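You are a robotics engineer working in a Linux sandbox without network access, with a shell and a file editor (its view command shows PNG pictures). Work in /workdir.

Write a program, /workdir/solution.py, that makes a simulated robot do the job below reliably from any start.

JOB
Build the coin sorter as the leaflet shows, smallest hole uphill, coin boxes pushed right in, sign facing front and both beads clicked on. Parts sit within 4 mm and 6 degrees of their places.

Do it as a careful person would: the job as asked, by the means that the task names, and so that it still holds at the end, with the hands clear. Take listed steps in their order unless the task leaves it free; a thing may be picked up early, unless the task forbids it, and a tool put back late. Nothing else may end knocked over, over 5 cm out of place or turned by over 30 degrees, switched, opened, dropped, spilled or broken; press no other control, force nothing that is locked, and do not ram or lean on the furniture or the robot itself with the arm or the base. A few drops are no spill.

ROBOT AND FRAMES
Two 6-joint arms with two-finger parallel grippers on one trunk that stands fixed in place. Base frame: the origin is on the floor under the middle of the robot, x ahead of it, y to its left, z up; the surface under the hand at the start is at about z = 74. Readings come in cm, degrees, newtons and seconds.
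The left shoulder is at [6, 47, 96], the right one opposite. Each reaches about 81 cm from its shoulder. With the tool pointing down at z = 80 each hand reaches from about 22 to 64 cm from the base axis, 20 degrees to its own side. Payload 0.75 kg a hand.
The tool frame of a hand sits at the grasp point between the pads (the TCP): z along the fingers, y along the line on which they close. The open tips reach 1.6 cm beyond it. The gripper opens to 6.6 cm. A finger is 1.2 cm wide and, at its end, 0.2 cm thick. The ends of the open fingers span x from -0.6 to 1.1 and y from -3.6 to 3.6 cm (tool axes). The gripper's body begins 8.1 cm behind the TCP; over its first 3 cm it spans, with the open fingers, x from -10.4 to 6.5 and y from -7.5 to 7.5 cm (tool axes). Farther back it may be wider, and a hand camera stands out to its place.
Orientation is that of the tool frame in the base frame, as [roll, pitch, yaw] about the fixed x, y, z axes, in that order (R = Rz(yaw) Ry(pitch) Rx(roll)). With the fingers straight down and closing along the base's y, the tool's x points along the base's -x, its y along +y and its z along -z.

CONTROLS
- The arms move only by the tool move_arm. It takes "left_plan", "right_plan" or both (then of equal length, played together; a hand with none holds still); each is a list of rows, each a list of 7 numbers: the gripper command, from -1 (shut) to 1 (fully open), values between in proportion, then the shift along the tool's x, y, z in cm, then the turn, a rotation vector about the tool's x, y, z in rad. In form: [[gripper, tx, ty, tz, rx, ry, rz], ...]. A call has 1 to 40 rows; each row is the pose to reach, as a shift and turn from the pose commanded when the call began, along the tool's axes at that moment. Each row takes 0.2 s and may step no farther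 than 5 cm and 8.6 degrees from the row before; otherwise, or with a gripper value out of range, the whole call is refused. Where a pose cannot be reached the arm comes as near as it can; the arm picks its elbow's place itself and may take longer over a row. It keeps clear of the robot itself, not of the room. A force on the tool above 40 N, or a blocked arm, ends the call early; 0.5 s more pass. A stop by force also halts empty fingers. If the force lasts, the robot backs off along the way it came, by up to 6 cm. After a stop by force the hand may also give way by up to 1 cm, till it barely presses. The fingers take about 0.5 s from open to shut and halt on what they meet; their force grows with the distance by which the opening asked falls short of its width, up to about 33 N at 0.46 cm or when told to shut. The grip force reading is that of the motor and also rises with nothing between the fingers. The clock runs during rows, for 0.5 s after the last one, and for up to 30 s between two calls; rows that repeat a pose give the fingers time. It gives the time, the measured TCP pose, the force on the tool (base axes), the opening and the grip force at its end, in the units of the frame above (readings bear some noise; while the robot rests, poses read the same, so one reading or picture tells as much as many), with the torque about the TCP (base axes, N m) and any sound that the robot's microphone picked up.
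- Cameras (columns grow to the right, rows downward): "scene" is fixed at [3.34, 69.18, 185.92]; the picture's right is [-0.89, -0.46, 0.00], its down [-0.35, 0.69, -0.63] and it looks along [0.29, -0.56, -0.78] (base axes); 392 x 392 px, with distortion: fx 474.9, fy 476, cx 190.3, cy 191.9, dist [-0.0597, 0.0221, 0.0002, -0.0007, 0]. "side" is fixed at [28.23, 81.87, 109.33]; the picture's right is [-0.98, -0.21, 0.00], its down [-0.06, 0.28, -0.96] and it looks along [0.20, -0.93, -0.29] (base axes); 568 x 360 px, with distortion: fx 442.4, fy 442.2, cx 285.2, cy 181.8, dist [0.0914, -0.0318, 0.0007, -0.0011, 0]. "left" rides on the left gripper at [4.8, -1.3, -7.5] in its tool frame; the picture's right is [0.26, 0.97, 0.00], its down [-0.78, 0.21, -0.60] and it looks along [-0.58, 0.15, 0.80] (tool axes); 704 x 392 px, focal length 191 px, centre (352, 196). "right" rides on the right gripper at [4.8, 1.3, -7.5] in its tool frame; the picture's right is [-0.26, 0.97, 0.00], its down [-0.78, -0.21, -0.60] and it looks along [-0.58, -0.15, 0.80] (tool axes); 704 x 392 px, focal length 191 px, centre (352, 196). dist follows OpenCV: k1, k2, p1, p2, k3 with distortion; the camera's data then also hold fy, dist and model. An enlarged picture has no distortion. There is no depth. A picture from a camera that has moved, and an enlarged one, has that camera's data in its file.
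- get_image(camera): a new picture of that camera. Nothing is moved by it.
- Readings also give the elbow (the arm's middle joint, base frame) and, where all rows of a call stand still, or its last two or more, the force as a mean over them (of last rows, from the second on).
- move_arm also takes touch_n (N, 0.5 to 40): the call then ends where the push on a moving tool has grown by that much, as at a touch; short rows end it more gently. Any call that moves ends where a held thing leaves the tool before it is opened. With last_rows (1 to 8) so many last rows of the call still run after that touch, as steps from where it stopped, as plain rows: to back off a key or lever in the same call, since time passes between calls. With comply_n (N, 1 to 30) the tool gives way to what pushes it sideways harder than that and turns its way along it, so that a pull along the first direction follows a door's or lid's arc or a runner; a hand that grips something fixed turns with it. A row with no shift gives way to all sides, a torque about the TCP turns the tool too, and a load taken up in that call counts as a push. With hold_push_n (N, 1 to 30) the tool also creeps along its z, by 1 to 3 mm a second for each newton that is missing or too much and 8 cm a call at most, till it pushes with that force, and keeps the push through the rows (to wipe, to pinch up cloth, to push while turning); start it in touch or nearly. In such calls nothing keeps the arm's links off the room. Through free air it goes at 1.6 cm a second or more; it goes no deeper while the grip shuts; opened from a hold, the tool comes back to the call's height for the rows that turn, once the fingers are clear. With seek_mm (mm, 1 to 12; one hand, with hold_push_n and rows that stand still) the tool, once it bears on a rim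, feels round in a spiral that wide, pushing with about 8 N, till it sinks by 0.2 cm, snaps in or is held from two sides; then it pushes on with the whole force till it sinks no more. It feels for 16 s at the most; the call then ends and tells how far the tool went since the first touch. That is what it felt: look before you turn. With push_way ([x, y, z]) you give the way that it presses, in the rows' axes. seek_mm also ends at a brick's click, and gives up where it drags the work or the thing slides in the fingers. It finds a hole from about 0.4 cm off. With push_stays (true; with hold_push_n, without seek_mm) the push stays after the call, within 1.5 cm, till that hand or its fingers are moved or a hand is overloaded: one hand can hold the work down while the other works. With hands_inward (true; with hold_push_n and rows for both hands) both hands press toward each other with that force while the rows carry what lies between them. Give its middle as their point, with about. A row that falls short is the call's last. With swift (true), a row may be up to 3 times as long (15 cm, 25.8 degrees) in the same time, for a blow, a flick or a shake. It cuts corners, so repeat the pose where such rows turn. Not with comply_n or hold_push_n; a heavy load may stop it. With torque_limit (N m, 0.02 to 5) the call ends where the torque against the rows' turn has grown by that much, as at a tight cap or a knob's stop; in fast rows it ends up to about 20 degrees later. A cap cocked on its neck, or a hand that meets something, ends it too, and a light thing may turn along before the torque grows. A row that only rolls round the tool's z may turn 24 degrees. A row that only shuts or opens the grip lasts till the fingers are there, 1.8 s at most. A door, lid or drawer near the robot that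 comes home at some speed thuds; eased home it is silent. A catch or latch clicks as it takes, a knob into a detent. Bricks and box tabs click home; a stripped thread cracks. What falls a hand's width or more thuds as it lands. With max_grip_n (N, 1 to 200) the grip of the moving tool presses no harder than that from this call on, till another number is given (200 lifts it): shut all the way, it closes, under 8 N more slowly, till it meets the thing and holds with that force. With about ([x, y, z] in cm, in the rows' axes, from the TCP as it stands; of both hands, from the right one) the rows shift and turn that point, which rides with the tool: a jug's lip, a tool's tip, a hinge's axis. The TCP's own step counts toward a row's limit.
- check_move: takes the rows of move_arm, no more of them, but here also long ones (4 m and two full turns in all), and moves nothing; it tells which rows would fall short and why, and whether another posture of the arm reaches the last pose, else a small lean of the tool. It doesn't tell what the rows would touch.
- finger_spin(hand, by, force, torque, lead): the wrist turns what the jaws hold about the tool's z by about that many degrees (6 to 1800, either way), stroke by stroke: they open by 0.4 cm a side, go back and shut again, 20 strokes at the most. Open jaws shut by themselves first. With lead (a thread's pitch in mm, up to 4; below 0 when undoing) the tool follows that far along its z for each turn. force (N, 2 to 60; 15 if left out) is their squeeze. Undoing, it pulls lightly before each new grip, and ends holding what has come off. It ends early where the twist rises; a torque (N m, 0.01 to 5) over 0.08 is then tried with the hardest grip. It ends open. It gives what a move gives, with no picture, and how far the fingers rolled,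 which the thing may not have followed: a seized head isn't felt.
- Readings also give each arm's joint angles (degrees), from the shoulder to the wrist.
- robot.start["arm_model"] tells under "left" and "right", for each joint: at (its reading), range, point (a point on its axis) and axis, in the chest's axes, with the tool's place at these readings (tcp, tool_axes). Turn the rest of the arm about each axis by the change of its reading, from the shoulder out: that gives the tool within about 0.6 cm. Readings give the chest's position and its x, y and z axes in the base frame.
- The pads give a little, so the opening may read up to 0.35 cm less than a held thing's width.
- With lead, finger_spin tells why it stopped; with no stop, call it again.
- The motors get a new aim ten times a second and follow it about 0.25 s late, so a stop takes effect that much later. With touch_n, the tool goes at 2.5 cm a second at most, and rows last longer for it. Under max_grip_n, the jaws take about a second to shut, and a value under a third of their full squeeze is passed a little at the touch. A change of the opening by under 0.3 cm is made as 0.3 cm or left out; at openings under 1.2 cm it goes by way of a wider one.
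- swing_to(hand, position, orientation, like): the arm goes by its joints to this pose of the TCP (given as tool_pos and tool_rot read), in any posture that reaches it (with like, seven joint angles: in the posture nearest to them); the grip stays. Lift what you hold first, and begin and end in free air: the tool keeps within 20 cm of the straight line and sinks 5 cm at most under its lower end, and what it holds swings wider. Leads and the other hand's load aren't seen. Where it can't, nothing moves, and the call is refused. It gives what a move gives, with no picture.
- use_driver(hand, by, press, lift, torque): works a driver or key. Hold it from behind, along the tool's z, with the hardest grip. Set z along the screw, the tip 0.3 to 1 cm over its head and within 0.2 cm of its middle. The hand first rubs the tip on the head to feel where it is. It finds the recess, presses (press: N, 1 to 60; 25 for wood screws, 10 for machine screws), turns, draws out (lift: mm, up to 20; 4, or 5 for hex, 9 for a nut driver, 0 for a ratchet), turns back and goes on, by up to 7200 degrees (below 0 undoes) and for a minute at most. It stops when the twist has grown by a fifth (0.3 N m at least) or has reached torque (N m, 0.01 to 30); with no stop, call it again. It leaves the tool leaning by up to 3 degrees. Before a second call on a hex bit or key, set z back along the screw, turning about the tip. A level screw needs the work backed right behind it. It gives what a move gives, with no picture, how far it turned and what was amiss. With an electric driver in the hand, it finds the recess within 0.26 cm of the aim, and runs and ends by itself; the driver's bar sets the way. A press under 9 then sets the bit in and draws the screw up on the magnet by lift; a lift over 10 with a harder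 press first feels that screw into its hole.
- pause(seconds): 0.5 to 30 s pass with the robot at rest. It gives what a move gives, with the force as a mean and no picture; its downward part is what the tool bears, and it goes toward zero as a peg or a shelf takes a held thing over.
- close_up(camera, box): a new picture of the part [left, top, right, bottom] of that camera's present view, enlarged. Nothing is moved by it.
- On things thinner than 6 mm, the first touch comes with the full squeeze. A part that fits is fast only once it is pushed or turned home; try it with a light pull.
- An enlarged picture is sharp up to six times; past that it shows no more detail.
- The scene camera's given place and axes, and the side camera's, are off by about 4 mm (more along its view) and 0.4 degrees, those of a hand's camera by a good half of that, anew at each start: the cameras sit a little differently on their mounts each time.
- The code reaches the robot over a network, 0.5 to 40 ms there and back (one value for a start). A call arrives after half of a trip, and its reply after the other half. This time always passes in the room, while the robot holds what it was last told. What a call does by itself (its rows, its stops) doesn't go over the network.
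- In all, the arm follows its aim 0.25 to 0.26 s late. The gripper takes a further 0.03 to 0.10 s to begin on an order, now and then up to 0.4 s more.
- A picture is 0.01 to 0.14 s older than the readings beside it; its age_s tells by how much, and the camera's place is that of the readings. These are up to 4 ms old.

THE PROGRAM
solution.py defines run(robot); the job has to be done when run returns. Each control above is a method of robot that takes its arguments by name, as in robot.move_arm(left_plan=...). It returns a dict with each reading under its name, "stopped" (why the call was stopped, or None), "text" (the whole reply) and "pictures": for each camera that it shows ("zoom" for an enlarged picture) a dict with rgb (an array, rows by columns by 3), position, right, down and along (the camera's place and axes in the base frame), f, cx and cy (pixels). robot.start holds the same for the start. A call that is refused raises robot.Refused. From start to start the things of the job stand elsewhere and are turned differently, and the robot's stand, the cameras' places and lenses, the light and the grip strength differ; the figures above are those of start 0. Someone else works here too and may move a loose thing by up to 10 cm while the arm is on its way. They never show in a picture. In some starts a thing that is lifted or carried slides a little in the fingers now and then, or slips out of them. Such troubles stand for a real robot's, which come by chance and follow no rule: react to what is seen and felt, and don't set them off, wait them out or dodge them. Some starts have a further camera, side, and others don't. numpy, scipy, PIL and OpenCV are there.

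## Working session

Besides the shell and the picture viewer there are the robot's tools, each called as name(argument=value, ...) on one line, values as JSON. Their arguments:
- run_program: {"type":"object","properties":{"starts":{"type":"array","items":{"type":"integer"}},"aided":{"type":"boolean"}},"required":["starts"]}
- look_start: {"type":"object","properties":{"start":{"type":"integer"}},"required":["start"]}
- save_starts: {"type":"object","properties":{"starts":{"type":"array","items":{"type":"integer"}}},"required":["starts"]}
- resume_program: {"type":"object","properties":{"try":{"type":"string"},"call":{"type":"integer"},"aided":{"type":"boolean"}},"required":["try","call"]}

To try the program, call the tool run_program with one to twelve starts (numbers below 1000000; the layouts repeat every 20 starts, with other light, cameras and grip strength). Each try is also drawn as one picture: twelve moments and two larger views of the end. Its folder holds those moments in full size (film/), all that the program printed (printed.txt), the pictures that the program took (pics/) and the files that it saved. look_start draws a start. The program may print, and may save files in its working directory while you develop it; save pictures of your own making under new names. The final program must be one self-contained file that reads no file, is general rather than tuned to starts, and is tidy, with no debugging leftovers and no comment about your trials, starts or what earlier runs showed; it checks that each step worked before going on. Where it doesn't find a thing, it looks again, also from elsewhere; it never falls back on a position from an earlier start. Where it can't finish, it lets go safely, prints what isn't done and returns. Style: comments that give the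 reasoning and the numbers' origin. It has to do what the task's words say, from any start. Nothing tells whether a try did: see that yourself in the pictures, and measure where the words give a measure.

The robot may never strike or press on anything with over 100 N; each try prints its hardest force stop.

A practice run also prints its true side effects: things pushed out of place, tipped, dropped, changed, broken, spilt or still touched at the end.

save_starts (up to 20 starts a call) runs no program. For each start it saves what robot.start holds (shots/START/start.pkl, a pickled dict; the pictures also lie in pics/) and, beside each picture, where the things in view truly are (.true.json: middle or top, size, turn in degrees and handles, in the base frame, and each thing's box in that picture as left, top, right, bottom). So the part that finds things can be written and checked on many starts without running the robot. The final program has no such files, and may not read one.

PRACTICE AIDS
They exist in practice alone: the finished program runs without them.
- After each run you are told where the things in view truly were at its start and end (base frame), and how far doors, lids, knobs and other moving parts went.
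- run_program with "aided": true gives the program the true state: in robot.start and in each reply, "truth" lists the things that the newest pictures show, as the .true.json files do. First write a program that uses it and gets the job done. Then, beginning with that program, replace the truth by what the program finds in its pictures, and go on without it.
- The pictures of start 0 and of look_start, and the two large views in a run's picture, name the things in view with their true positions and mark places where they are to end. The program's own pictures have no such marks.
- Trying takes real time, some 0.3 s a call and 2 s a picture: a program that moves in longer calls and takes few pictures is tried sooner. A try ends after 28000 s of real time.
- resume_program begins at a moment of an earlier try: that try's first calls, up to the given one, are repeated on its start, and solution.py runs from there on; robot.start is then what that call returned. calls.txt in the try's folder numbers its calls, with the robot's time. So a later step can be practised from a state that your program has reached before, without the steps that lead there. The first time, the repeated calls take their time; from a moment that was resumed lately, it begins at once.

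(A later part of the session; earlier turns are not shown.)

```bash
cd /workdir; cat src/30_vision.py
```

```text
# --------------------------------------------------------------------------------------
# Seeing: a tree of frames carries shapes and cameras; the free ones are moved until the
# shapes' edges lie on the edges in the pictures.
# --------------------------------------------------------------------------------------


# Brightness and two colour differences of log RGB, scaled so that both kinds of step count alike.
OPPONENT = np.array([[1 / 3, 1 / 3, 1 / 3], [1, -1, 0], [0.577, 0.577, -1.155]], np.float32)
HUES = {"red": 5, "yellow": 42, "green": 100, "blue": 216}   # of the paints, in degrees, measured in pictures
RANDOM = np.random.default_rng(0)


class Frame:
    """A pose relative to a parent frame, perhaps with a shape."""

    def __init__(self, name, parent=None, local=None, shape=None):
        self.name, self.parent, self.shape = name, parent, shape
        self.local = np.eye(4) if local is None else local.copy()

    def world(self):
        return self.local if self.parent is None else self.parent.world() @ self.local

    def chain(self):
        return [self] + (self.parent.chain() if self.parent else [])

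    def put(self, world_pose):
        self.local = world_pose.copy() if self.parent is None else inv(self.parent.world()) @ world_pose

    def jacobian(self, world_points):
        """How points that the frame carries move when it is shifted along and turned about its own axes."""
        T = self.world()
        J = np.empty((len(world_points), 3, 6))
        J[:, :, :3] = T[:3, :3]
        for k in range(3):
            J[:, :, 3 + k] = np.cross(T[:3, k], world_points - T[:3, 3])
        return J


def adopt(poses):
    for frame, local in poses.items():
        frame.local = local.copy()


def slack(cm, degrees):
    """Standard deviations of a pose along and about its own axes; each argument is one number or three."""
    return np.r_[np.broadcast_to(cm, 3), np.broadcast_to(degrees, 3) * DEG] + 1e-5


class View:
    """One picture, with the frame of the camera that took it (x right, y down, z ahead)."""

    NEAR = 0.8   # nothing nearer to the lens than this is drawn

    def __init__(self, rgb, f, cx, cy, camera):
        self.rgb, self.f, self.camera = rgb, f, camera
        self.centre = np.array([cx, cy]) - 0.5   # pixel centres lie at half numbers
        self.height, self.width = rgb.shape[:2]
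        self.colour = cv2.GaussianBlur(rgb.astype(np.float32), (0, 0), 0.6)
        self.maps = {}

    def project(self, points):
        return self.centre + self.f * points[..., :2] / np.maximum(points[..., 2:], 1e-3)

    def pixel_of(self, world_points):
        return self.project(apply(inv(self.camera.world()), world_points))

    def rays(self, pixels):
        return np.concatenate([(pixels - self.centre) / self.f, np.ones(pixels.shape[:-1] + (1,))], -1)

    def inside(self, pixels, margin=0):
        return np.all((pixels >= margin) & (pixels <= [self.width - 1 - margin, self.height - 1 - margin]), -1)

    def sample(self, image, pixels):
        flat = pixels.reshape(len(pixels), -1, 2).astype(np.float32)
        values = cv2.remap(image, flat[..., 0], flat[..., 1], cv2.INTER_LINEAR, borderMode=cv2.BORDER_REPLICATE)
        return values.reshape(pixels.shape[:-1] + image.shape[2:])

    def clipped(self, loop):
        if loop[:, 2].min() >= self.NEAR:
            return loop
        out = []
        for a, b in zip(loop, np.roll(loop, -1, axis=0)):
            if a[2] >= self.NEAR:
                out.append(a)
            if (a[2] >= self.NEAR) != (b[2] >= self.NEAR):
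                out.append(a + (b - a) * (self.NEAR - a[2]) / (b[2] - a[2]))
        return np.array(out).reshape(-1, 3)

    def render(self, frames):
        """Notes for each pixel the nearest face (0: none), and for each face its plane, material and owner."""
        self.face_at = np.zeros((self.height, self.width), np.int32)
        nearness = np.zeros((self.height, self.width), np.float32)
        planes, self.face_material, self.face_owner = [np.zeros(3)], ["none"], [None]
        u = ((np.arange(self.width) - self.centre[0]) / self.f).astype(np.float32)
        v = ((np.arange(self.height) - self.centre[1]) / self.f).astype(np.float32)
        to_camera = inv(self.camera.world())
        for frame in frames:
            shape, T = frame.shape, to_camera @ frame.world()
            points, normals = apply(T, shape.points), shape.normals @ T[:3, :3].T
            pixels, in_front = self.project(points), points[:, 2].min() >= self.NEAR
            if points[:, 2].max() < self.NEAR or in_front and (
                    np.any(pixels.max(0) < 0) or np.any(pixels.min(0) > [self.width, self.height])):
                continue
            offsets = np.sum(normals * apply(T, shape.anchors), 1)
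            for k in np.flatnonzero(offsets < -1e-3):
                loops, material = shape.faces[k]
                loops = [pixels[loop] if in_front else self.project(self.clipped(points[loop])) for loop in loops]
                if len(loops[0]) < 3:
                    continue
                x0, y0 = np.maximum(loops[0].min(0), 0).astype(int)
                x1, y1 = np.minimum(loops[0].max(0) + 2, [self.width, self.height]).astype(int)
                if x1 <= x0 or y1 <= y0:
                    continue
                mask = np.zeros((y1 - y0, x1 - x0), np.uint8)
                cv2.fillPoly(mask, [np.rint((p - [x0, y0]) * 16).astype(np.int32) for p in loops if len(p)], 1, 8, 4)
                a, b, c = plane = normals[k] / offsets[k]
                near = np.float32(a) * u[x0:x1] + (np.float32(b) * v[y0:y1, None] + np.float32(c))
                np.minimum(near, 1 / max(points[shape.faces[k][0][0], 2].min(), self.NEAR), out=near)
                wins = (mask > 0) & (near > nearness[y0:y1, x0:x1])
                nearness[y0:y1, x0:x1][wins] = near[wins]
                self.face_at[y0:y1, x0:x1][wins] = len(planes)
                planes.append(plane)
                self.face_material.append(material)
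                self.face_owner.append(frame)
        self.face_plane, self.face_material = np.array(planes), np.array(self.face_material)

    def faces_at(self, pixels):
        x, y = np.rint(pixels).astype(int).T
        return self.face_at[np.clip(y, 0, self.height - 1), np.clip(x, 0, self.width - 1)]

    def pixels_of(self, frame, material):
        """The picture's colours where render() drew a frame's faces of one material."""
        chosen = np.array([owner is frame for owner in self.face_owner]) & (self.face_material == material)
        return self.rgb[chosen[self.face_at]]

    def lettered(self, frame, material):
        """Whether these faces bear dark lettering; None if too little of them is in view."""
        pixels = self.pixels_of(frame, material).sum(1)
        if len(pixels) < 300:
            return None
        return bool(np.percentile(pixels, 5) < 0.75 * np.median(pixels))   # the letters measure 0.3 to 0.5

    def paint_of(self, frame):
        """The name of the colour of a frame's painted faces, or None."""
        pixels = self.pixels_of(frame, "paint")
        if len(pixels) < 30:
            return None
        hue, saturation, _ = colorsys.rgb_to_hsv(*np.median(pixels, 0))
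        nearest = max(HUES, key=lambda name: np.cos((360 * hue - HUES[name]) * DEG))
        return nearest if saturation > 0.3 else None   # the grey trays stay under 0.25, the paints over 0.4

    def edge_points(self, frame, spacing=4.0):
        """Points on the visible edges of a frame's shape, after render()."""
        shape, T = frame.shape, inv(self.camera.world()) @ frame.world()
        facing = np.sum((shape.normals @ T[:3, :3].T) * apply(T, shape.anchors), 1) < 0
        front = facing[shape.edge_faces].sum(1)
        edges = np.flatnonzero((front == 1) | (front == 2) & shape.edge_sharp)
        ends = apply(T, shape.points)[shape.edge_ends[edges]]
        keep = ends[:, :, 2].min(1) > self.NEAR
        edges, ends = edges[keep], ends[keep]
        span = np.diff(self.project(ends), axis=1)[:, 0]
        length = norm(span, axis=1)
        counts = np.minimum(length / spacing + edges * 0.618 % 1, 150).astype(int)   # short edges take turns
        which = np.repeat(np.arange(len(edges)), counts)
        along = (np.arange(len(which)) - np.repeat(np.cumsum(counts) - counts, counts) + 0.5) / counts[which]
        depth = ends[which, :, 2]
        along = along * depth[:, 0] / (along * depth[:, 0] + (1 - along) * depth[:, 1])
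        points = ends[which, 0] + along[:, None] * (ends[which, 1] - ends[which, 0])
        pixels = self.project(points)
        tangent = span[which] / length[which, None]
        normal = tangent @ np.array([[0.0, 1.0], [-1.0, 0.0]])
        keep = self.inside(pixels, 3) & (points[:, 2] > 3.5)   # nearer to the lens, a hair's breadth is many pixels
        # A point is dropped where a face on either side of it lies in front of it.
        rays, sides = self.rays(pixels), []
        depth = points[:, 2] - np.where(shape.edge_sharp[edges[which]], 0.12, 0.6)
        for step in (-1.6 * normal, 1.6 * normal, -2.5 * tangent, 2.5 * tangent):
            sides.append(self.faces_at(pixels + step))
            keep &= np.sum(self.face_plane[sides[-1]] * rays, 1) * depth < 1
        unit = self.face_plane / np.maximum(norm(self.face_plane, axis=1, keepdims=True), 1e-9)
        materials = self.face_material[np.stack(sides[:2], 1)]
        alike = materials[:, 0] == materials[:, 1]
        keep &= ~alike | (np.sum(unit[sides[0]] * unit[sides[1]], 1) < 0.9)
        keep &= np.any(materials != "dark", 1) & np.any(materials != "none", 1)
        return Edges(frame, apply(inv(T), points[keep]), normal[keep], materials[keep], np.where(alike, 0.4, 1)[keep])

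    def edge_candidates(self, edges, reach):
        """Looks across each edge point for steps of colour. Gives the places (px) and strengths of the best four."""
        pixels = self.pixel_of(apply(edges.frame.world(), edges.points))
        steps = np.arange(-reach - 3, reach + 4.0)
        tangent = edges.normal @ np.array([[0.0, -1.0], [1.0, 0.0]])
        spots = (pixels[:, None, None] + steps[:, None, None] * edges.normal[:, None, None]
                 + np.array([-1.5, 0, 1.5])[:, None] * tangent[:, None, None])
        plain = self.sample(self.colour, spots).mean(2)
        profile = np.log(plain + 25)
        strength = norm((plain[:, 2:] - plain[:, :-2]) @ OPPONENT.T, axis=2)
        before, here, after = strength[:, 1:-3], strength[:, 2:-2], strength[:, 3:-1]
        peak = (here > before) & (here >= after)
        offsets = steps[3:-3] + np.clip(0.5 * (before - after) / np.minimum(before - 2 * here + after, -1e-6), -.5, .5)
        # Steps of under 0.04 in the logarithm are grain; from 0.25 on a step counts in full.
        contrast = norm((profile[:, 4:-2] - profile[:, 2:-4]) @ OPPONENT.T, axis=2)
        quality = peak * np.clip((contrast - 0.04) / 0.2, 0, 1) ** 0.7
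        best = np.argsort(-quality, 1)[:, :4]
        across = np.sum(pixels * edges.normal, 1)[:, None]
        return across + np.take_along_axis(offsets, best, 1), np.take_along_axis(quality, best, 1)

    def edge_maps(self, spread):
        """For eight directions, how clear an edge lies within spread px of each pixel; nearer ones count more."""
        if not self.maps:
            logs = np.log(self.colour + 25)
            logs = cv2.transform(logs, OPPONENT)
            gx, gy = (cv2.Sobel(logs, cv2.CV_32F, *d, scale=0.25) for d in ((1, 0), (0, 1)))
            xx, xy, yy = (cv2.GaussianBlur((a * b).sum(2), (3, 3), 0.6) for a, b in ((gx, gx), (gx, gy), (gy, gy)))
            angle = 0.5 * np.arctan2(2 * xy, xx - yy)
            clear = np.clip((np.sqrt(np.sqrt((xx - yy) ** 2 + 4 * xy ** 2)) - 0.05) / 0.2, 0, 1)
            self.maps[0] = np.array([clear * np.maximum(np.cos(2 * (angle - np.float32(k * np.pi / 8))), 0) ** 4
                                     for k in range(8)])
        if spread not in self.maps:
            disc = cv2.getStructuringElement(cv2.MORPH_ELLIPSE, (2 * (spread // 2) + 1,) * 2)
            near = np.array([cv2.GaussianBlur(cv2.dilate(m, disc), (0, 0), spread / 2.5) for m in self.maps[0]])
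            # In clutter every direction answers; that proves nothing.
            self.maps[spread] = near - 0.7 * near.mean(0)
        return self.maps[spread]


@dataclass
class Edges:
    """The edge points of one frame in one view."""
    frame: Frame
    points: np.ndarray      # in the frame
    normal: np.ndarray      # the direction across the edge in the picture
    materials: np.ndarray   # on both sides
    weight: np.ndarray      # less where both sides are of one material, for such an edge is faint


class Fit:
    """Fits free frames to pictures.

    sights: (view, frames that are drawn in it, those of them whose edges count).
    free: {frame: slack}; each is held by that much to its present pose, or to the one given in centres.
    """

    def __init__(self, sights, free, centres=None):
        self.sights, self.free = sights, list(free)
        self.prior = [(centres or {}).get(frame, frame.local).copy() for frame in self.free]
        self.stiffness = 1 / np.concatenate([free[frame] for frame in self.free]) ** 2
        self.groups, self.support = [], []

    def draw(self):
        self.groups = []
        for view, drawn, counted in self.sights:
            view.render(drawn)
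            for frame in counted:
                edges = view.edge_points(frame)
                if len(edges.points):
                    self.groups.append((view, edges))

    def departure(self):
        return np.concatenate([to_twist(inv(T) @ frame.local) for T, frame in zip(self.prior, self.free)])

    def surprise(self):
        """The sum of squares of how far the free frames have moved, in units of their slack."""
        return self.stiffness @ self.departure() ** 2

    def linearised(self, view, edges):
        """Where the edge points lie across their edges (px), and how that changes with the free frames."""
        points = apply(edges.frame.world(), edges.points)
        C = view.camera.world()
        seen = apply(inv(C), points)
        across = np.sum(view.project(seen) * edges.normal, 1)
        slope = np.c_[edges.normal, -np.sum(edges.normal * seen[:, :2], 1) / seen[:, 2]] * view.f / seen[:, 2:]
        slope = slope @ C[:3, :3].T
        J = np.zeros((len(points), 6 * len(self.free)))
        moves_thing, moves_camera = edges.frame.chain(), view.camera.chain()
        for k, frame in enumerate(self.free):
            sign = (frame in moves_thing) - (frame in moves_camera)
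            if sign:
                J[:, 6 * k:6 * k + 6] = sign * np.einsum("ni,nij->nj", slope, frame.jacobian(points))
        return across, J

    def settle(self, reach, widths):
        """Finds edges within reach px, then pulls the frames to them, heeding ever nearer ones only."""
        found = [view.edge_candidates(edges, reach) for view, edges in self.groups]
        for width in widths:
            H, g = np.diag(self.stiffness), -self.stiffness * self.departure()
            self.support = []
            for (view, edges), (places, quality) in zip(self.groups, found):
                across, J = self.linearised(view, edges)
                gaps = places - across[:, None]
                belief = quality * np.exp(-0.5 * (gaps / width) ** 2)
                share = belief / (belief.sum(1, keepdims=True) + 0.15)
                # Neighbouring points err together, so about four of them count as one measurement.
                weight = edges.weight / (4 * max(width, 0.7) ** 2)
                H += J.T @ (J * (weight * share.sum(1))[:, None])
                g += J.T @ (weight * np.sum(share * gaps, 1))
                self.support.append((edges, np.max(quality * np.exp(-0.5 * (gaps / 1.2) ** 2), 1)))
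            step = np.linalg.solve(H, g)
            for k, frame in enumerate(self.free):
                frame.local = frame.local @ from_twist(step[6 * k:6 * k + 6])

    def refine(self, reach=6):
        self.draw()
        self.settle(reach, np.geomspace(reach / 2, 1.5, 6))
        self.draw()
        self.settle(3, (1.3, 1.0, 0.8, 0.7, 0.7))
        return self

    def guesses(self, frames, count=2500, keep=3):
        """Samples poses of some free frames within their slack and narrows in on the best few."""
        self.draw()
        columns = np.concatenate([6 * self.free.index(f) + np.arange(6) for f in frames])
        sigma = self.stiffness[columns] ** -0.5
        total = sum(len(edges.points) for _, edges in self.groups)
        if not total:
            return []
        probes = []
        for view, edges in self.groups:
            pick = RANDOM.random(len(edges.points)) < 350 / total
            if pick.any():
                bins = np.rint(np.arctan2(edges.normal[pick, 1], edges.normal[pick, 0]) * 8 / np.pi).astype(int) % 8
                probes.append((view, edges.frame, edges.points[pick], bins, edges.weight[pick]))

        def worlds(frame, moved):
            local = moved.get(frame, frame.local[None])
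            return local if frame.parent is None else worlds(frame.parent, moved) @ local

        def locals_at(twists):
            moved = {}
            for k, frame in enumerate(frames):
                step = np.tile(np.eye(4), (len(twists), 1, 1))
                step[:, :3, :3] = Rotation.from_rotvec(twists[:, 6 * k + 3:6 * k + 6]).as_matrix()
                step[:, :3, 3] = twists[:, 6 * k:6 * k + 3]
                moved[frame] = frame.local @ step
            return moved

        def pixels_at(twists):
            moved = locals_at(twists)
            for view, frame, points, bins, weight in probes:
                T = (inv(worlds(view.camera, moved)) @ worlds(frame, moved)).astype(np.float32)
                seen = points.astype(np.float32) @ T[:, :3, :3].transpose(0, 2, 1) + T[:, None, :3, 3]
                yield view, np.broadcast_to(view.project(seen), (len(twists), len(points), 2)), bins, weight

        def scores(twists, spread):
            value = 0
            for view, pixels, bins, weight in pixels_at(twists):
                x, y = np.clip(pixels + 0.5, 0, [view.width - 1, view.height - 1]).astype(int).transpose(2, 0, 1)
                value = value + (view.edge_maps(spread)[bins, y, x] * view.inside(pixels, 1)) @ weight
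            return value / min(total, 350) - 0.002 * np.sum((twists / sigma) ** 2, 1)

        # How far the picture moves with each coordinate: steps are then scaled to move it by a given amount.
        unit = np.concatenate([p for _, p, _, _ in pixels_at(np.r_[[0 * sigma], np.diag(sigma * 0.01)])], 1)
        motion = (unit[1:] - unit[0]).reshape(len(sigma), -1) * 100
        metric = motion @ motion.T / unit.shape[1]

        def best_distinct(twists, value, apart, number):
            chosen = []
            for k in np.argsort(-value)[:600]:
                gaps = (twists[chosen] - twists[k]) / sigma
                if np.all(np.sum(gaps @ metric * gaps, 1) > apart ** 2):
                    chosen.append(k)
                    if len(chosen) == number:
                        break
            return twists[chosen]

        # The farther the picture may be off, the more blurred are the edges that the first samples are scored on.
        off = np.sqrt(np.trace(metric))
        rounds = (21, 11, 5) if off > 35 else (11, 5, 3) if off > 12 else (5, 3)
        twists = RANDOM.standard_normal((count, len(sigma))) * sigma * 1.2
        twists[0] = 0
        value = scores(twists, rounds[0])
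        for spread in (rounds[0], *rounds, rounds[-1]):
            leaders = best_distinct(twists, value, spread, 12)
            root = np.linalg.cholesky(inv(np.eye(len(sigma)) * 2 + metric / (0.45 * spread) ** 2))
            twists = np.repeat(leaders, 60, 0)
            twists += RANDOM.standard_normal(twists.shape) @ root.T * sigma * (np.arange(len(twists)) % 60 > 0)[:, None]
            value = scores(twists, spread)
        leaders = best_distinct(twists, value, 4, keep)
        moved = locals_at(leaders)
        return [{frame: moved[frame][k] for frame in frames} for k in range(len(leaders))]

    def best_of(self, guesses, plausible=lambda: True):
        """Refines from where things are and from some guesses, and keeps what the pictures bear out best."""
        start, best = self.poses(), None
        for guess in [{}] + guesses:
            adopt({**start, **guess})
            share, total = self.refine().agreement()
            merit = plausible(), (share - 0.25) * total - self.surprise()
            if best is None or merit > best[0]:
                best = merit, self.poses(), self.support
        _, found, self.support = best
        adopt(found)
        self.draw()
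        return self

    def search(self, frames, plausible=lambda: True, **how):
        return self.best_of(self.guesses(frames, **how), plausible)

    def poses(self):
        return {frame: frame.local.copy() for frame in self.free}

    def undo(self):
        adopt(dict(zip(self.free, self.prior)))

    def agreement(self, frames=None, material=None):
        """The share (0..1) of the expected edges that the pictures show, and how many points were expected.

        It may be confined to some frames, and to the edges along one material.
        """
        found = expected = 0
        for edges, hits in self.support:
            if frames is None or edges.frame in frames:
                weight = edges.weight * (np.any(edges.materials == material, 1) if material else 1)
                found, expected = found + weight @ hits, expected + weight.sum()
        return found / max(expected, 1), expected
```

```bash
cd /workdir; cat src/48_kit.py src/60_steps.py src/90_run.py src/head.txt
```

```text
# --------------------------------------------------------------------------------------
# Where each part is packed, where it belongs, and how it is handled.
# --------------------------------------------------------------------------------------

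ROUND = tuple(range(0, 360, 15))
LYING = 1.0   # a part that merely lies somewhere is lowered on to its place from this height
HOVER = 1.8   # room round a part at its first stop: in a posture not yet sighted, the hand may be over 1 cm off
SWAY = 0.55   # the ribs' play in their slots, 0.8 mm on tabs of 13 mm, lets the rails go this far to either side


class Top(Frame):
    """What lies on the ribs. At a touch they may all lean over, and its weight then keeps them so."""

    HEIGHT = 8.8   # at which the rails bear on the ribs

    def sway(self):
        return self.local[1, 3]

    def upright(self):
        """The ribs stand on a foot 6 mm wide, so they right themselves from up to 3 mm."""
        return bool(abs(self.sway()) < 0.2)

    def jacobian(self, world_points):
        share = np.clip((world_points[:, 2] - TABLE - BOARD) / self.HEIGHT, 0, 1)
        return super().jacobian(world_points) * share[:, None, None]


class Hinge(Frame):
    """Carries a rib, which leans about its foot at y as the top sways."""

    def __init__(self, top, y):
        self.name, self.parent, self.shape, self.y = "hinge", top, None, y

    @property
    def local(self):
        sway = self.parent.sway()
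        return shift(y=self.y - sway) @ turn("x", -sway / Top.HEIGHT / DEG) @ shift(y=-self.y)


@dataclass
class Spot:
    """A place for a part on a tray or on the board, or on something that the board carries."""
    base: Frame
    local: np.ndarray
    engage: float = 0.3         # how far from there the part first meets what guides or holds it
    way: tuple = (0, 0, -1)     # the way in
    aside: tuple = (0, 0, 0)    # a part comes and goes this far to the side, away from a close neighbour
    ledge: float = 0.0          # so much farther in, the way gets narrower still

    @property
    def support(self):
        return self.base.chain()[-1]

    def world(self):
        return self.base.world() @ self.local

    def outward(self, distance):
        return -distance * self.support.world()[:3, :3] @ self.way

    def stop(self):
        """The shift from the spot to where a part stops first on coming, and last on going."""
        return shift(*self.outward(self.engage + HOVER) + self.support.world()[:3, :3] @ self.aside)

    def turned(self, degrees):
        return replace(self, local=self.local @ turn("z", degrees))


@dataclass
class Handling:
    kind: str
    width: float                # between the fingers
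    points: list                # where it may be pinched, best first
    leans: tuple                # how far the tool may lean from the vertical, best first
    yaw: float                  # 0: the fingers close along the part's y; 90: along its x
    turns: tuple                # turns about z that leave it the same
    tip: tuple                  # the point that goes in first
    within: tuple               # how near that point has to be to the way in, along the board's x, y and z
    push: float = 4.0           # newtons with which it is pressed home
    gap: float = 2.4            # how much wider than the part the fingers open
    squeeze: float = 200.0      # newtons of grip at most; 200 is no limit
    details: tuple = ()         # points that the other hand takes enlarged pictures of
    play: tuple = ((0.04, 0.04, 0.015), 0.2)   # cm and degrees by which it may move in its place between two looks

    def fits(self, opening):
        """Whether shut fingers at this opening are on the part. Their pads are said to give by up to 0.35 cm."""
        return self.width - 0.35 < opening < self.width + 0.2


SOCKET = Handling("socket", 2.2, [(POST_X, -POST_Y, 2.2)], [50], 0, (0,), (0, 0, 0), (0, 0, 0), gap=3.0)


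class Part(Frame):
    """how: the way it is to be handled. spare: other ways, only for getting it out of an awkward place on its tray."""

    def __init__(self, name, shape, how, packed, home, paint=None, spare=()):
        super().__init__(name, packed.base, packed.local, shape)
        self.how, self.hows, self.paint = how, [how, *spare], paint
        self.packed, self.home, self.spot, self.done = packed, home, packed, False

    def lay(self, spot):
        self.parent, self.local, self.spot = spot.base, spot.local.copy(), spot

    def loose(self):
        """Whether it just lies on a tray, where it may be moved about, rather than in a holder."""
        return self.parent is not self.home.support and self.parent is self.spot.support and self.spot.engage <= LYING


def kit(left, right, board, top):
    """All parts in the leaflet's order, from the left and the right tray to the board."""
    how = Handling("wall", CARD, [(0, y, 3.4) for y in (0, -2.5, -5)], range(20, 55, 5), 90, (0, 180),
                   (0, 0, -TAB), (0.03, 0.12, 0.15))
    parts = [Part("stop wall", wall_shape(), how, Spot(right, shift(0, 0, 0.6 + TAB), TAB),
                  Spot(board, shift(WALL_X, 0, 0), TAB, aside=(-HOVER, 0, 0)))]

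    # From right to left, so that the slots that both arms reach stay free for passing ribs on.
    for k, y in ((4, 5), (3, 0), (2, -10), (1, 10), (0, -5)):
        how = Handling("rib", CARD, [(x, 0, rib_top(k) - 2.4) for x in (0, -1.2)], range(25, 60, 5), 0, (0, 180),
                       (0, 0, -TAB), (0.12, 0.03, 0.15))
        parts.append(Part(f"rib {k + 1}", rib_shape(k), how, Spot(left, shift(11, y, 0.6 + TAB), TAB),
                          Spot(Hinge(top, rib_y(k)), shift(0, rib_y(k), 0), TAB, aside=(-HOVER, 0, 0))))

    # The ramp lies on the downhill edges of the beds, and its low end is left 1 mm short of the stop.
    how = Handling("ramp", 3.8, [(0, y, 0.45) for y in (0.9, 1.5, -4.0)], range(10, 55, 5), 90, (0,),
                   (0, 0, 0), (0.05, 0.08, 0.15), push=2.0, gap=2.0, squeeze=20.0)
    home = shift(0, 1.78, rib_top(2) - 1 + SLOPE * (1.78 + CARD / 2)) @ turn("x", TILT)
    parts.append(Part("ramp", ramp_shape(), how, Spot(right, shift(-5.5, 0, 1.2), LYING), Spot(top, home, 1.1)))

    how = Handling("rail", CARD, [(0, y, 3.05 + SLOPE * y) for y in (0, -2.6, -5.2, -7.8)], range(20, 60, 5), 90, (0,),
                   (0, 0, 0), (0.05, 0.08, 0.2), gap=1.8)
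    for name, x, side in (("back rail", 10.6, 1), ("front rail", 15.4, -1)):
        parts.append(Part(name, rail_shape(), how, Spot(right, shift(x, -0.85, 4.62), 3.2),
                          Spot(top, shift(side * RAIL_X, 0, rib_top(2) - NOTCH), 2 * NOTCH)))

    how = Handling("block", 4.4, [(0, 0, 1.3)], range(10, 50, 5), 0, (0, 180), (0, 0, 0), (0.05, 0.05, 0.15),
                   push=2.0, gap=1.6, squeeze=20.0)
    parts.append(Part("slot block", block_shape(), how, Spot(left, shift(-11.8, 6, FLOOR) @ turn("z", 90), LYING),
                      Spot(top, shift(0, SEAT_Y, rib_top(2) - NOTCH + SEAT_Z - 0.6), 0.8),
                      spare=[replace(how, leans=(0, -10, -20))]))

    # The boxes are thin and a full grip crushes them. The green one goes first: its place on the tray is the nearest
    # to the right arm. Each comes over the board's edge from above, and enters its bay 4.5 mm above the board: half
    # of the room that the rail leaves in the lowest bay.
    how = Handling("box", 1.8, [(-5.5, 0, 1.7)], range(30, 60, 5), 0, (0,), (4.5, 0, 0), (0.2, 0.05, 0.15),
                   push=1.0, gap=1.4, squeeze=8.0)
    by_body = [replace(how, width=4.3, points=[(x, 0, 2.3) for x in (0, 3, -2.8)], leans=(0, 10, -10, 20, -20), yaw=yaw,
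                       gap=1.8) for yaw in (0, 180)]
    for colour, bay, y in (("green", 2, -10.2), ("blue", 3, 3.4), ("yellow", 1, 10.2), ("red", 0, -3.4)):
        home = Spot(board, shift(WALL_X - CARD / 2 - 4.5, rib_y(bay + 0.5), 0), 9.35, (0.999, 0, -0.048), (0, 0, 1.2))
        packed = Spot(left, shift(-0.4, y, FLOOR), LYING)
        parts.append(Part(colour + " box", box_shape(), how, packed, home, colour, by_body))

    # A post can lean by a degree in its socket, which is 3 mm at its top; the sign and the beads sway with it.
    swaying = (0.15, 0.15, 0.03), 0.7
    how = Handling("post", 0.8, [(0, 0, 15.5), (0, 0, 17)], range(45, 85, 5), 0, ROUND, (0, 0, 0), (0.06, 0.06, 0.2),
                   details=((0, 0, 0),), play=((0.02, 0.02, 0.015), 0.7))
    for name, side in (("left post", 1), ("right post", -1)):
        parts.append(Part(name, post_shape(), how, Spot(right, shift(20.5, -5 * side, FLOOR), 3.4),
                          Spot(board, shift(POST_X, side * POST_Y, 0), 3.4)))

    how = Handling("sign", 1.6, [(0, y, 2.8) for y in (0, -2, -4.5, -5.5)], range(10, 65, 5), 90, (0,),
                   (0, 0, 0), (0.05, 0.05, 0.15), push=2.0, details=((0, -POST_Y, 0), (0, POST_Y, 0)), play=swaying)
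    parts.append(Part("sign", sign_shape(), how, Spot(right, shift(5, 0, FLOOR), LYING),
                      Spot(board, shift(POST_X, 0, COLLAR), POST_LENGTH - COLLAR, ledge=PEG)))

    how = Handling("bead", 1.8, [(0, 0, 1.1)], range(50, 10, -5), 0, ROUND, (0, 0, 0), (0.06, 0.06, 0.15),
                   details=((0, 0, 0),), play=swaying)
    for name, side, y in (("right bead", -1, -9), ("left bead", 1, -3)):
        home = Spot(board, shift(POST_X, side * POST_Y, POST_LENGTH - PEG), PEG)
        parts.append(Part(name, bead_shape(), how, Spot(left, shift(-11.8, y, FLOOR), LYING), home, "red"))
    return parts
# --------------------------------------------------------------------------------------
# Choosing the arm, the grip and, where neither arm reaches both ends, a place to pass a part on.
# --------------------------------------------------------------------------------------

RELAY = 8.0   # what it costs to set a part down on its way, on the scale of end_cost()
BACK = 6.0    # the hand looks from this far back along its fingers before it takes hold, and after it has let go


@dataclass
class Plan:
    arm: Arm
    how: Handling
    grip: np.ndarray      # the tool's pose in the part's frame
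    source: Spot          # both are turned to the side of the part that is taken for its front
    target: Spot
    cost: float


class Planner(Scene):
    def end_cost(self, arm, how, obstacles, spot, grip):
        """What speaks against holding a part so at one end of its way; infinite if it cannot be done."""
        hold = spot.world() @ grip
        poses = hold, hold @ shift(z=-BACK), shift(*spot.outward(spot.engage + 0.5)) @ hold, spot.stop() @ hold
        if max(arm.chain.stretch(T) for T in poses) > STRETCH + 1.5:
            return np.inf
        fingers = finger_skin(arm, min(how.width + how.gap, OPENING))
        between = [*poses, hold @ shift(z=-BACK / 2), shift(*spot.outward(spot.engage / 2)) @ hold]
        finger_room = min(obstacles.clearance(apply(T, fingers)) for T in between)
        body_room = min(obstacles.clearance(apply(T, arm.hand.shape.skin)) for T in between)
        if finger_room < 0.1 or body_room < 0.6:
            return np.inf
        first = arm.joints_for(hold)
        postures = [first] + [arm.joints_for(T, first) for T in poses[1:] if first is not None]
        if not all(arm.chain.easy(q) for q in postures):
            return np.inf
        stretch = max(arm.chain.stretch(arm.chain.forward(q)[0]) for q in postures)
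        if stretch > STRETCH:
            return np.inf
        bend = min(q[4] for q in postures) / DEG
        # The weights make any one of these, at its limit, count about as much as a relay.
        return (0.15 * max(0, stretch - 53) ** 2 + 8 * max(0, stretch - 58.6) + 8 * max(0, 0.6 - finger_room)
                + 2 * max(0, 2.2 - body_room) ** 2 + 0.1 * max(0, 30 - bend))

    def best_side(self, arm, how, obstacles, spot, grip):
        """The least cost at a spot over the turns that leave a part the same, and the spot so turned."""
        sides = [spot.turned(degrees) for degrees in how.turns]
        return min(((self.end_cost(arm, how, obstacles, side, grip), side) for side in sides), key=lambda pair: pair[0])

    def plan(self, arm, part, how, source, target):
        """The best way for one arm to bring a part from one spot to another, or None."""
        obstacles, best = self.obstacles(arm, but=part, other_arm=False), None
        body = Obstacles([Frame("body", shape=arm.hand.shape)])
        for (i, point), (j, lean) in itertools.product(enumerate(how.points), enumerate(how.leans)):
            grip, liking = grip_pose(point, lean, how.yaw), 1.0 * i + 0.3 * j
            if best and liking >= best.cost or body.clearance(apply(inv(grip), part.shape.skin)) < 0.5:
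                continue
            take = self.best_side(arm, how, obstacles, source, grip)
            if take[0] < np.inf:
                put = self.best_side(arm, how, obstacles, target, grip)
                if liking + take[0] + put[0] < (best.cost if best else np.inf):
                    best = Plan(arm, how, grip, take[1], put[1], liking + take[0] + put[0])
        return best

    def plans(self, part, hows, source, target):
        found = (self.plan(arm, part, how, source, target) for arm in self.arms for how in hows)
        return sorted(filter(None, found), key=lambda plan: plan.cost)

    def rests(self, part, here, awkward):
        """Free spots where a part may be left, for the other arm or for another grip; more if it lies awkwardly."""
        kind = part.how.kind
        alike = [other for other in self.parts if other.how.kind == kind]
        spots = [other.home for other in alike if other is not part and kind in ("rib", "box")]
        if kind == "box":   # the tray has 9 cm of room in front of the boxes
            spots += [replace(other.packed, local=shift(-nearer) @ other.packed.local)
                      for nearer in ((0, 3, 6, 9) if awkward else (0,)) for other in alike]
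        elif awkward and part.loose():
            spots.append(part.packed)
        if kind == "bead":
            spots.append(Spot(self.top, shift(0, SEAT_Y + 1.2, rib_top(2) - NOTCH + SEAT_Z + 1.8)))   # on the block
        others = Obstacles([other for other in self.parts if other is not part and (other in alike or other.loose())]
                           + self.room[1:])
        return [spot for spot in spots if norm(difference(spot.world(), here.world()) / slack(1, 10)) > 1
                and others.clearance(apply(spot.world(), part.shape.skin)) > 0.3]

    def route(self, part, here, awkward=False):
        """The cost and the first leg of the cheapest way home from a spot: straight there or by way of one rest.

        awkward: one more rest may come first, and a spare grip may bring the part there.
        """
        direct = self.plans(part, part.hows[:1], here, part.home)
        best = (direct[0].cost, direct[0]) if direct else (np.inf, None)
        for rest in self.rests(part, here, awkward) if best[0] > RELAY else ():
            for first in self.plans(part, part.hows if awkward else part.hows[:1], here, rest)[:1]:
                if first.cost + RELAY >= best[0]:
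                    continue
                onward = ([self.route(part, rest)[0]] if awkward else
                          [plan.cost for plan in self.plans(part, part.hows[:1], rest, part.home)])
                best = min(best, (first.cost + RELAY + min(onward, default=np.inf), first), key=lambda way: way[0])
        return best

    def next_leg(self, part):
        """The plan that brings a part home, or else to a rest from which an arm can."""
        here = replace(part.spot, local=part.local)
        plan = self.route(part, here)[1]
        if not plan and part.loose():
            plan = self.route(part, here, awkward=True)[1]
        if not plan:
            raise Trouble(f"no arm can bring the {part.name} to its place")
        return plan

    def rethink(self, arm):
        """A held part may have swung in the fingers. It goes on if the hand can still take it there, else back."""
        part, plan = arm.held, arm.plan
        grip, obstacles = inv(part.world()) @ arm.hand.world(), self.obstacles(arm, but=part, other_arm=False)
        for spot in (plan.target, plan.source):
            cost, side = self.best_side(arm, part.how, obstacles, spot, grip)
            dbg("rethink", cost, side.local[:3, 3])
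            if cost < np.inf:
                plan.target = side
                return

    def righting_leg(self, box):
        """The plan that turns a box's tab to the front if it points elsewhere, or None."""
        if norm(difference(box.local, box.packed.local)[3:]) < 30 * DEG:
            return None
        here = replace(box.spot, local=box.local)
        plans = [plan for rest in self.rests(box, here, True) if rest.support is box.parent
                 for plan in self.plans(box, box.hows, here, rest)]
        return min(plans, key=lambda plan: plan.cost + 0.3 * norm((plan.target.local - box.packed.local)[:3, 3]),
                   default=None)

    def rehearse(self, place):
        """What the whole build would cost with the board at a place; infinite if it cannot be done there."""
        board, before = self.board.local, [(part, part.spot, part.local) for part in self.parts]
        self.board.local, cost = place, 0
        try:
            for tray in (self.left_tray, self.right_tray):
                if Obstacles([tray]).clearance(apply(place @ shift(z=-1), self.board.shape.skin)) < 0.8:
                    return np.inf
            for part in self.parts:
                while not same_place(part.spot, part.home):
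                    plan = self.next_leg(part)
                    cost += plan.cost
                    part.lay(plan.target)
            return cost
        except Trouble:
            return np.inf
        finally:
            self.board.local = board
            for part, spot, local in before:
                part.parent, part.spot, part.local = spot.base, spot, local

    def best_board_place(self):
        """Where the board should lie, or None if it is well where it is.

        Only at about 48 cm ahead do the arms reach its back and still have room to push the boxes in at its front.
        """
        x, y, z = self.board.local[:3, 3]
        places = [None] * int(abs(x - 48) < 2) + [shift(ahead, y + left, z) for ahead, left in (
            (48, 0), (47, 0), (48.5, -2.5), (49.2, -1.8), (48, 1.5), (46, 0), (49.2, 0))]
        costs = []
        for place in places:
            costs.append(self.rehearse(self.board.local if place is None else place) + 10 * (place is not None))
            dbg("rehearsed", None if place is None else place[:2, 3], costs[-1])
            if costs[-1] < 105:   # with every part within easy reach, the build costs 70 to 90
                break
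        return places[int(np.argmin(costs))]


def same_place(a, b):
    return a.support is b.support and norm((a.local - b.local)[:3, 3]) < 0.1
def run(robot):
    worker = Worker(robot)
    try:
        worker.survey()
        worker.prepare()
        worker.assemble()
    except Trouble as trouble:
        print(f"Giving up: {trouble}.")
    worker.finish()
"""Builds the coin sorter from its kit, in the leaflet's order.

The arms' readings are off by millimetres and degrees, while the slots leave under a millimetre of play. So all that
matters is measured with the hand cameras: the edges of models of the kit are fitted to their pictures. One hand
carries a part, the other watches it go in, and each part is looked at again once it has been let go. What does not go
in is lined up anew; what is not where it was is searched for.
"""
```

```bash
cd /workdir; sed -n 36,86p src/50_scene.py; cat exp/hooks.py; cat exp/e5.py; cat dev/posts.py dev/s.py
```

```text
def watching_pose(target, azimuth, elevation, distance, ahead):
    """The tool pose whose camera sees a target in the given direction, 'ahead' degrees ahead of the fingers' axis."""
    way = apply(turn("z", azimuth) @ turn("y", elevation), (1, 0, 0))
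    return shift(*(target - distance * way)) @ turn("z", azimuth) @ turn("y", elevation + ahead - 90) @ DOWN @ shift(
        -4.8, 0, 7.5)


class Scene:
    def __init__(self, robot):
        self.sounds = set()   # what was heard, in moves of either arm, since work on the present part began
        self.left, self.right = self.arms = Arm(robot, "left", self.sounds), Arm(robot, "right", self.sounds)
        self.left.other, self.right.other = self.right, self.left
        # Until they are found, the trays and the board are put in the middle of the part of the table where each
        # is searched for: ahead of the left arm, of the robot's middle and of the right arm.
        self.left_tray = Frame("left tray", None, shift(47, 20, TABLE), left_tray_shape())
        self.right_tray = Frame("right tray", None, shift(40, -40, TABLE), right_tray_shape())
        self.board = Frame("board", None, shift(50, -10, TABLE + BOARD), board_shape())
        self.top = Top("top", self.board)
        self.parts = kit(self.left_tray, self.right_tray, self.board, self.top)
        self.boxes = [part for part in self.parts if part.how.kind == "box"]
        # The robot's own stand, and the back of the table from 5 cm behind the left tray, where the leaflet leans.
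        self.room = [Frame("table", None, None, plain_block((18, 120), (-120, 120), (0, TABLE))),
                     Frame("stand", None, None, plain_block((-30, 18), (-70, 70), (79.5, 83.3))),
                     Frame("back", self.left_tray, None, plain_block((21.5, 60), (-50, 20), (0, 12))),
                     Frame("back", self.left_tray, None, plain_block((26, 60), (-50, 20), (12, 30)))]

    def things(self):
        return [self.left_tray, self.right_tray, self.board, *self.parts]

    def on(self, support):
        return [thing for thing in self.things() if support in thing.chain()]

    # ---- moving among things

    def obstacles(self, arm, but=None, other_arm=True):
        frames = [thing for thing in self.things() if thing is not but and arm.hand not in thing.chain()]
        other = [arm.other.hand, *arm.other.fingers, *arm.other.links] if other_arm else []
        return Obstacles(frames + self.room, other)

    def travel(self, arm, goal, may_ask=True):
        """Takes the hand, with what it holds, to a true pose: up and back as far as need be, across, and down.

        may_ask: where the way is tight, the other arm may be parked first.
        """
        end = arm.joints_for(goal)
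        if not arm.chain.easy(end):
            raise Trouble(f"the {arm.name} arm cannot reach")
        obstacles, start = self.obstacles(arm), arm.hand.world()
        skins = [arm.hand.shape.skin, finger_skin(arm, arm.opening)]
        if arm.held:
            skins.append(apply(inv(start) @ arm.held.world(), arm.held.shape.skin))
import pickle,time,os
np.set_printoptions(precision=2,suppress=True,linewidth=200)
import builtins
LOG=open('log.txt','w',buffering=1)
def print(*a):
    builtins.print(*a,file=LOG)
    if not(isinstance(a[0],str) and a[0][:2] in('  ','--')) and 'DBG' not in a[-1:].__repr__(): builtins.print(*a)
def overlay(view,drawn,counted,text=''):
    view.render(drawn); im=view.rgb.copy()
    for fr in counted:
        e=view.edge_points(fr,6)
        if not len(e.points): continue
        px=view.pixel_of(apply(fr.world(),e.points)); pl,q=view.edge_candidates(e,3)
        hit=np.max(q*np.exp(-.5*((pl-np.sum(px*e.normal,1)[:,None])/1.2)**2),1)
        for p,h in zip(px,hit): cv2.circle(im,tuple(np.rint(p*16).astype(int)),14,(0,255,0) if h>.3 else (255,0,255),-1,cv2.LINE_AA,4)
    im=im[::-1,::-1].copy(); cv2.putText(im,text,(4,16),0,.55,(0,0,0),3); cv2.putText(im,text,(4,16),0,.55,(255,255,0)); return im
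COUNT=[0]; PICKEY={}
def tw(t): return np.array2string(np.array(t)*[1,1,1,1/DEG,1/DEG,1/DEG],precision=2,suppress_small=True,max_line_width=200).replace('  ',' ')
def _report(self,what,fit):
    d=fit.departure().reshape(-1,6)
    print('  #%d %s %.2f/%d'%(COUNT[0],what,*fit.agreement()),*['%s%s'%(f.name[:7],tw(t)) if f.name!='top' else 'SWAY %.2f'%f.sway() for f,t in zip(fit.free,d) if not(what.startswith(('work','check','inspect')) and isinstance(f,Part) and f.name not in what or f.name=='stand-in')],*['%s %.2f/%d'%(f.name,*fit.agreement([f])) for f in dict.fromkeys(k[0].frame for k in fit.support) if isinstance(f,Part) and (f in fit.free and not (what.startswith(('work','check')) and f.name not in what) or f.parent in fit.free and f.parent.name=='pads')])
    for k,s in enumerate(fit.sights): cv2.imwrite('o%03d_%d.jpg'%(COUNT[0],k),overlay(*s,'#%d %s %.2f'%(COUNT[0],what,fit.agreement()[0]))[...,::-1],[1,85])
    if not what.startswith('bearing'): pickle.dump(dict(what=what,views=[(PICKEY.get(id(v.rgb)),v.camera.world(),[(f.name,f.world()) for f in d],[f.name for f in c]) for v,d,c in fit.sights]),open('fit%03d.pkl'%COUNT[0],'wb'))
    COUNT[0]+=1
Scene.report=_report
def dbg(*a): builtins.print(*a,file=LOG)
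class Counting:
    def __init__(s,robot,n=0): s.__dict__.update(r=robot,n=n,start=robot.start,Refused=robot.Refused,last=None)
    def __getattr__(s,name):
        f=getattr(s.r,name)
        def call(**k):
            s.__dict__['n']+=1; rep=f(**k); s.__dict__['last']=rep if 'clock' in rep else s.last
            for pic in rep.get('pictures',{}).values(): PICKEY[id(pic['rgb'])]=int(pic['rgb'][::7,::7].astype(int).sum())
            if 'heard' in rep['text'] or 'sound' in rep['text'] or 'click' in rep['text'] or rep.get('stopped'): print('   TEXT',s.n,[l for l in rep['text'].split('\n') if not l.startswith(('left','right','chest','clock','stops'))])
            return rep
        return call
def state_of(S):
    fr=S.things()+[f for a in S.arms for f in (a.hand,a.pads,a.camera)]
    return dict(frames=[((fr.index(f.parent) if f.parent in fr else 2) if f.parent else None,f.local.tolist()) for f in fr],
      arms=[dict(sightings=[[x.tolist() for x in s] for s in a.sightings],weights=a.weights.tolist(),aim=a.aim.tolist(),aim_q=a.aim_q.tolist(),trail=a.trail.tolist(),heading=a.heading.tolist(),grip=a.grip,held=S.parts.index(a.held) if a.held else None) for a in S.arms],top=S.top.local.tolist(),n=S.left.robot.n,count=COUNT[0],spots=[(fr.index(p.spot.support),p.spot.local.tolist(),p.spot.engage,p.spot.way,p.spot.aside) for p in S.parts],)
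def checkpoint(S):
    import json; n=S.left.robot.n; json.dump(state_of(S),open('state%04d.json'%n,'w')); print('-- checkpoint',n,'clock %.0f cpu %.0f'%(S.left.robot.last['clock'],time.process_time()))
def restore(cls,robot):
    st=STATE; R=Counting(robot,st['n']); now=robot.start
    first=dict(START0); first['pictures']={k:dict(v,rgb=np.zeros((392,704,3),'u1')) for k,v in first['pictures'].items()}; R.__dict__['start']=first
    S=cls(R); fr=S.things()+[f for a in S.arms for f in (a.hand,a.pads,a.camera)]
    for f,(p,l) in zip(fr,st['frames']): f.parent=None if p is None else fr[p]; f.local=np.array(l)
    for a,d in zip(S.arms,st['arms']):
        a.sightings=[tuple(np.array(x) for x in s) for s in d['sightings']]; a.grip=d['grip']; a.held=None if d['held'] is None else S.parts[d['held']]
        for k in ('weights','aim','aim_q','trail','heading'): setattr(a,k,np.array(d[k]))
        a.read(now)
    for p,(i,l,e,w,*a) in zip(S.parts,st['spots']): 
        p.spot=Spot(fr[i],np.array(l),e,w,*a); p.done=same_place(p.spot,p.home)
        base=next((o.home.base for o in S.parts if same_place(p.spot,o.home)),S.top if i==2 else fr[i]); p.spot.base=base
        if p.parent is S.board: p.parent=base
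    S.top.local=np.array(st.get('top',np.eye(4)))
    COUNT[0]=st['count']; R.__dict__['last']=now; return S
def begin(cls,robot):
    if 'STATE' in globals(): return restore(cls,robot),True
    import json
    keep={k:v for k,v in robot.start.items() if k not in('pictures','text','truth')}
    keep['pictures']={k:{a:b for a,b in v.items() if a!='rgb'} for k,v in robot.start['pictures'].items() if k in('left','right')}
    json.dump(keep,open('start.json','w'),default=lambda x:np.asarray(x).tolist())
    return cls(Counting(robot)),False
_follow=Arm.follow
MOVES=open('moves.txt','w',buffering=1)
def follow(self,path,learn=0.0):
    q0,trail,h0=self.q,self.trail,self.heading
    _follow(self,path,learn)
    MOVES.write(repr([self.name,self.robot.n,learn,self.held.name if self.held else '',len(path)]+[np.round(x,4).tolist() for x in (q0/DEG,path[-1]/DEG,self.q/DEG,self.aim_q/DEG,h0,self.heading,trail/DEG,self.friction_and_sag(path[-1])[0]/DEG,self.friction_and_sag(path[-1])[1]/DEG)])+'\n')
Arm.follow=follow
def run(robot):
    S,resumed=begin(Worker,robot)
    try:
        try:
            if not resumed:
                S.survey(); checkpoint(S); S.prepare(); checkpoint(S)
            S.assemble()
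        except Trouble as e: print('TROUBLE',e)
        S.finish()
    except Exception:
        import traceback; t=traceback.format_exc(); dbg(t); print('TROUBLE crash',t.strip().split('\n')[-1])
import sys,glob,re
kind=sys.argv[1]
for pat in sys.argv[2:]:
  for d in sorted(glob.glob('/workdir/runs/%s*'%pat)):
    cur=None
    for l in open(d+'/log.txt'):
        if l.startswith('=='):
            if cur: print(cur)
            cur=d[-11:]+' '+l.split(' [')[0][3:] if kind in l else None
        elif cur:
            if l.startswith('stations'): cur+=' st'+re.sub(r'array|\s|\.\d*','',l[9:])+'\n      '
            if l.startswith('settled'): cur+=' |'
            if l.startswith(' in'): cur+=' '+re.sub(r'\s+',' ',l[l.index('['):].strip()).replace('0.','.')
            if l.startswith('seen'): cur+='\n       SEEN '+l[5:].strip()
    if cur: print(cur)
import sys,glob,re,numpy as np
# s.py RUN...: one line per try: legs with number of attempts, big in-hand moves, doubtful bearings, sounds, troubles
for pat in sys.argv[1:]:
  for d in sorted(glob.glob('/workdir/runs/%s*'%pat)):
    try: L=open(d+'/log.txt').read().split('\n')
    except Exception: continue
    out=[]; cur=None; last=''
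    for l in L:
        if l.startswith('=='):
            w=l.split(); k=w.index('lean') if 'lean' in w else 3; cur=[''.join(x[:3] for x in w[1:k-1])+w[k-1][0].upper(),0,[]]; out.append(cur)
        elif cur is None: cur=['start',0,[]]; out.append(cur)
        if l.startswith('settled'): cur[1]+=1
        m=re.search(r'#(\d+) search.*pads\[([^\]]*)\]',l)
        if m:
            v=np.array(m.group(2).split(),float)
            if np.hypot(v[0],v[2])>.5 or abs(v[4])>3: cur[2].append('slide#%s(%.1f,%.1f,%.0f)'%(m.group(1),v[0],v[2],v[4]))
        if 'doubtful' in l: cur[2].append('dbt'+l.split()[0])
        if 'TEXT' in l and 'snap' not in l: cur[2].append(l.strip()[5:90])
        if l.startswith(('TROUBLE','Mishap')): cur[2].append('!!'+l[8:100])
        if l.startswith(('The coin','Not done')): cur[2].append(l[:40])
        if l.startswith('-- check'): last=l[14:]
    print(d.split('/')[-1],'['+last+']',' '.join(c[0]+('x%d'%c[1] if c[1]>1 else '')+(str(c[2]).replace("'",'').replace('"','') if c[2] else '') for c in out if c[1]>1 or c[2] or c is out[-1]))
```

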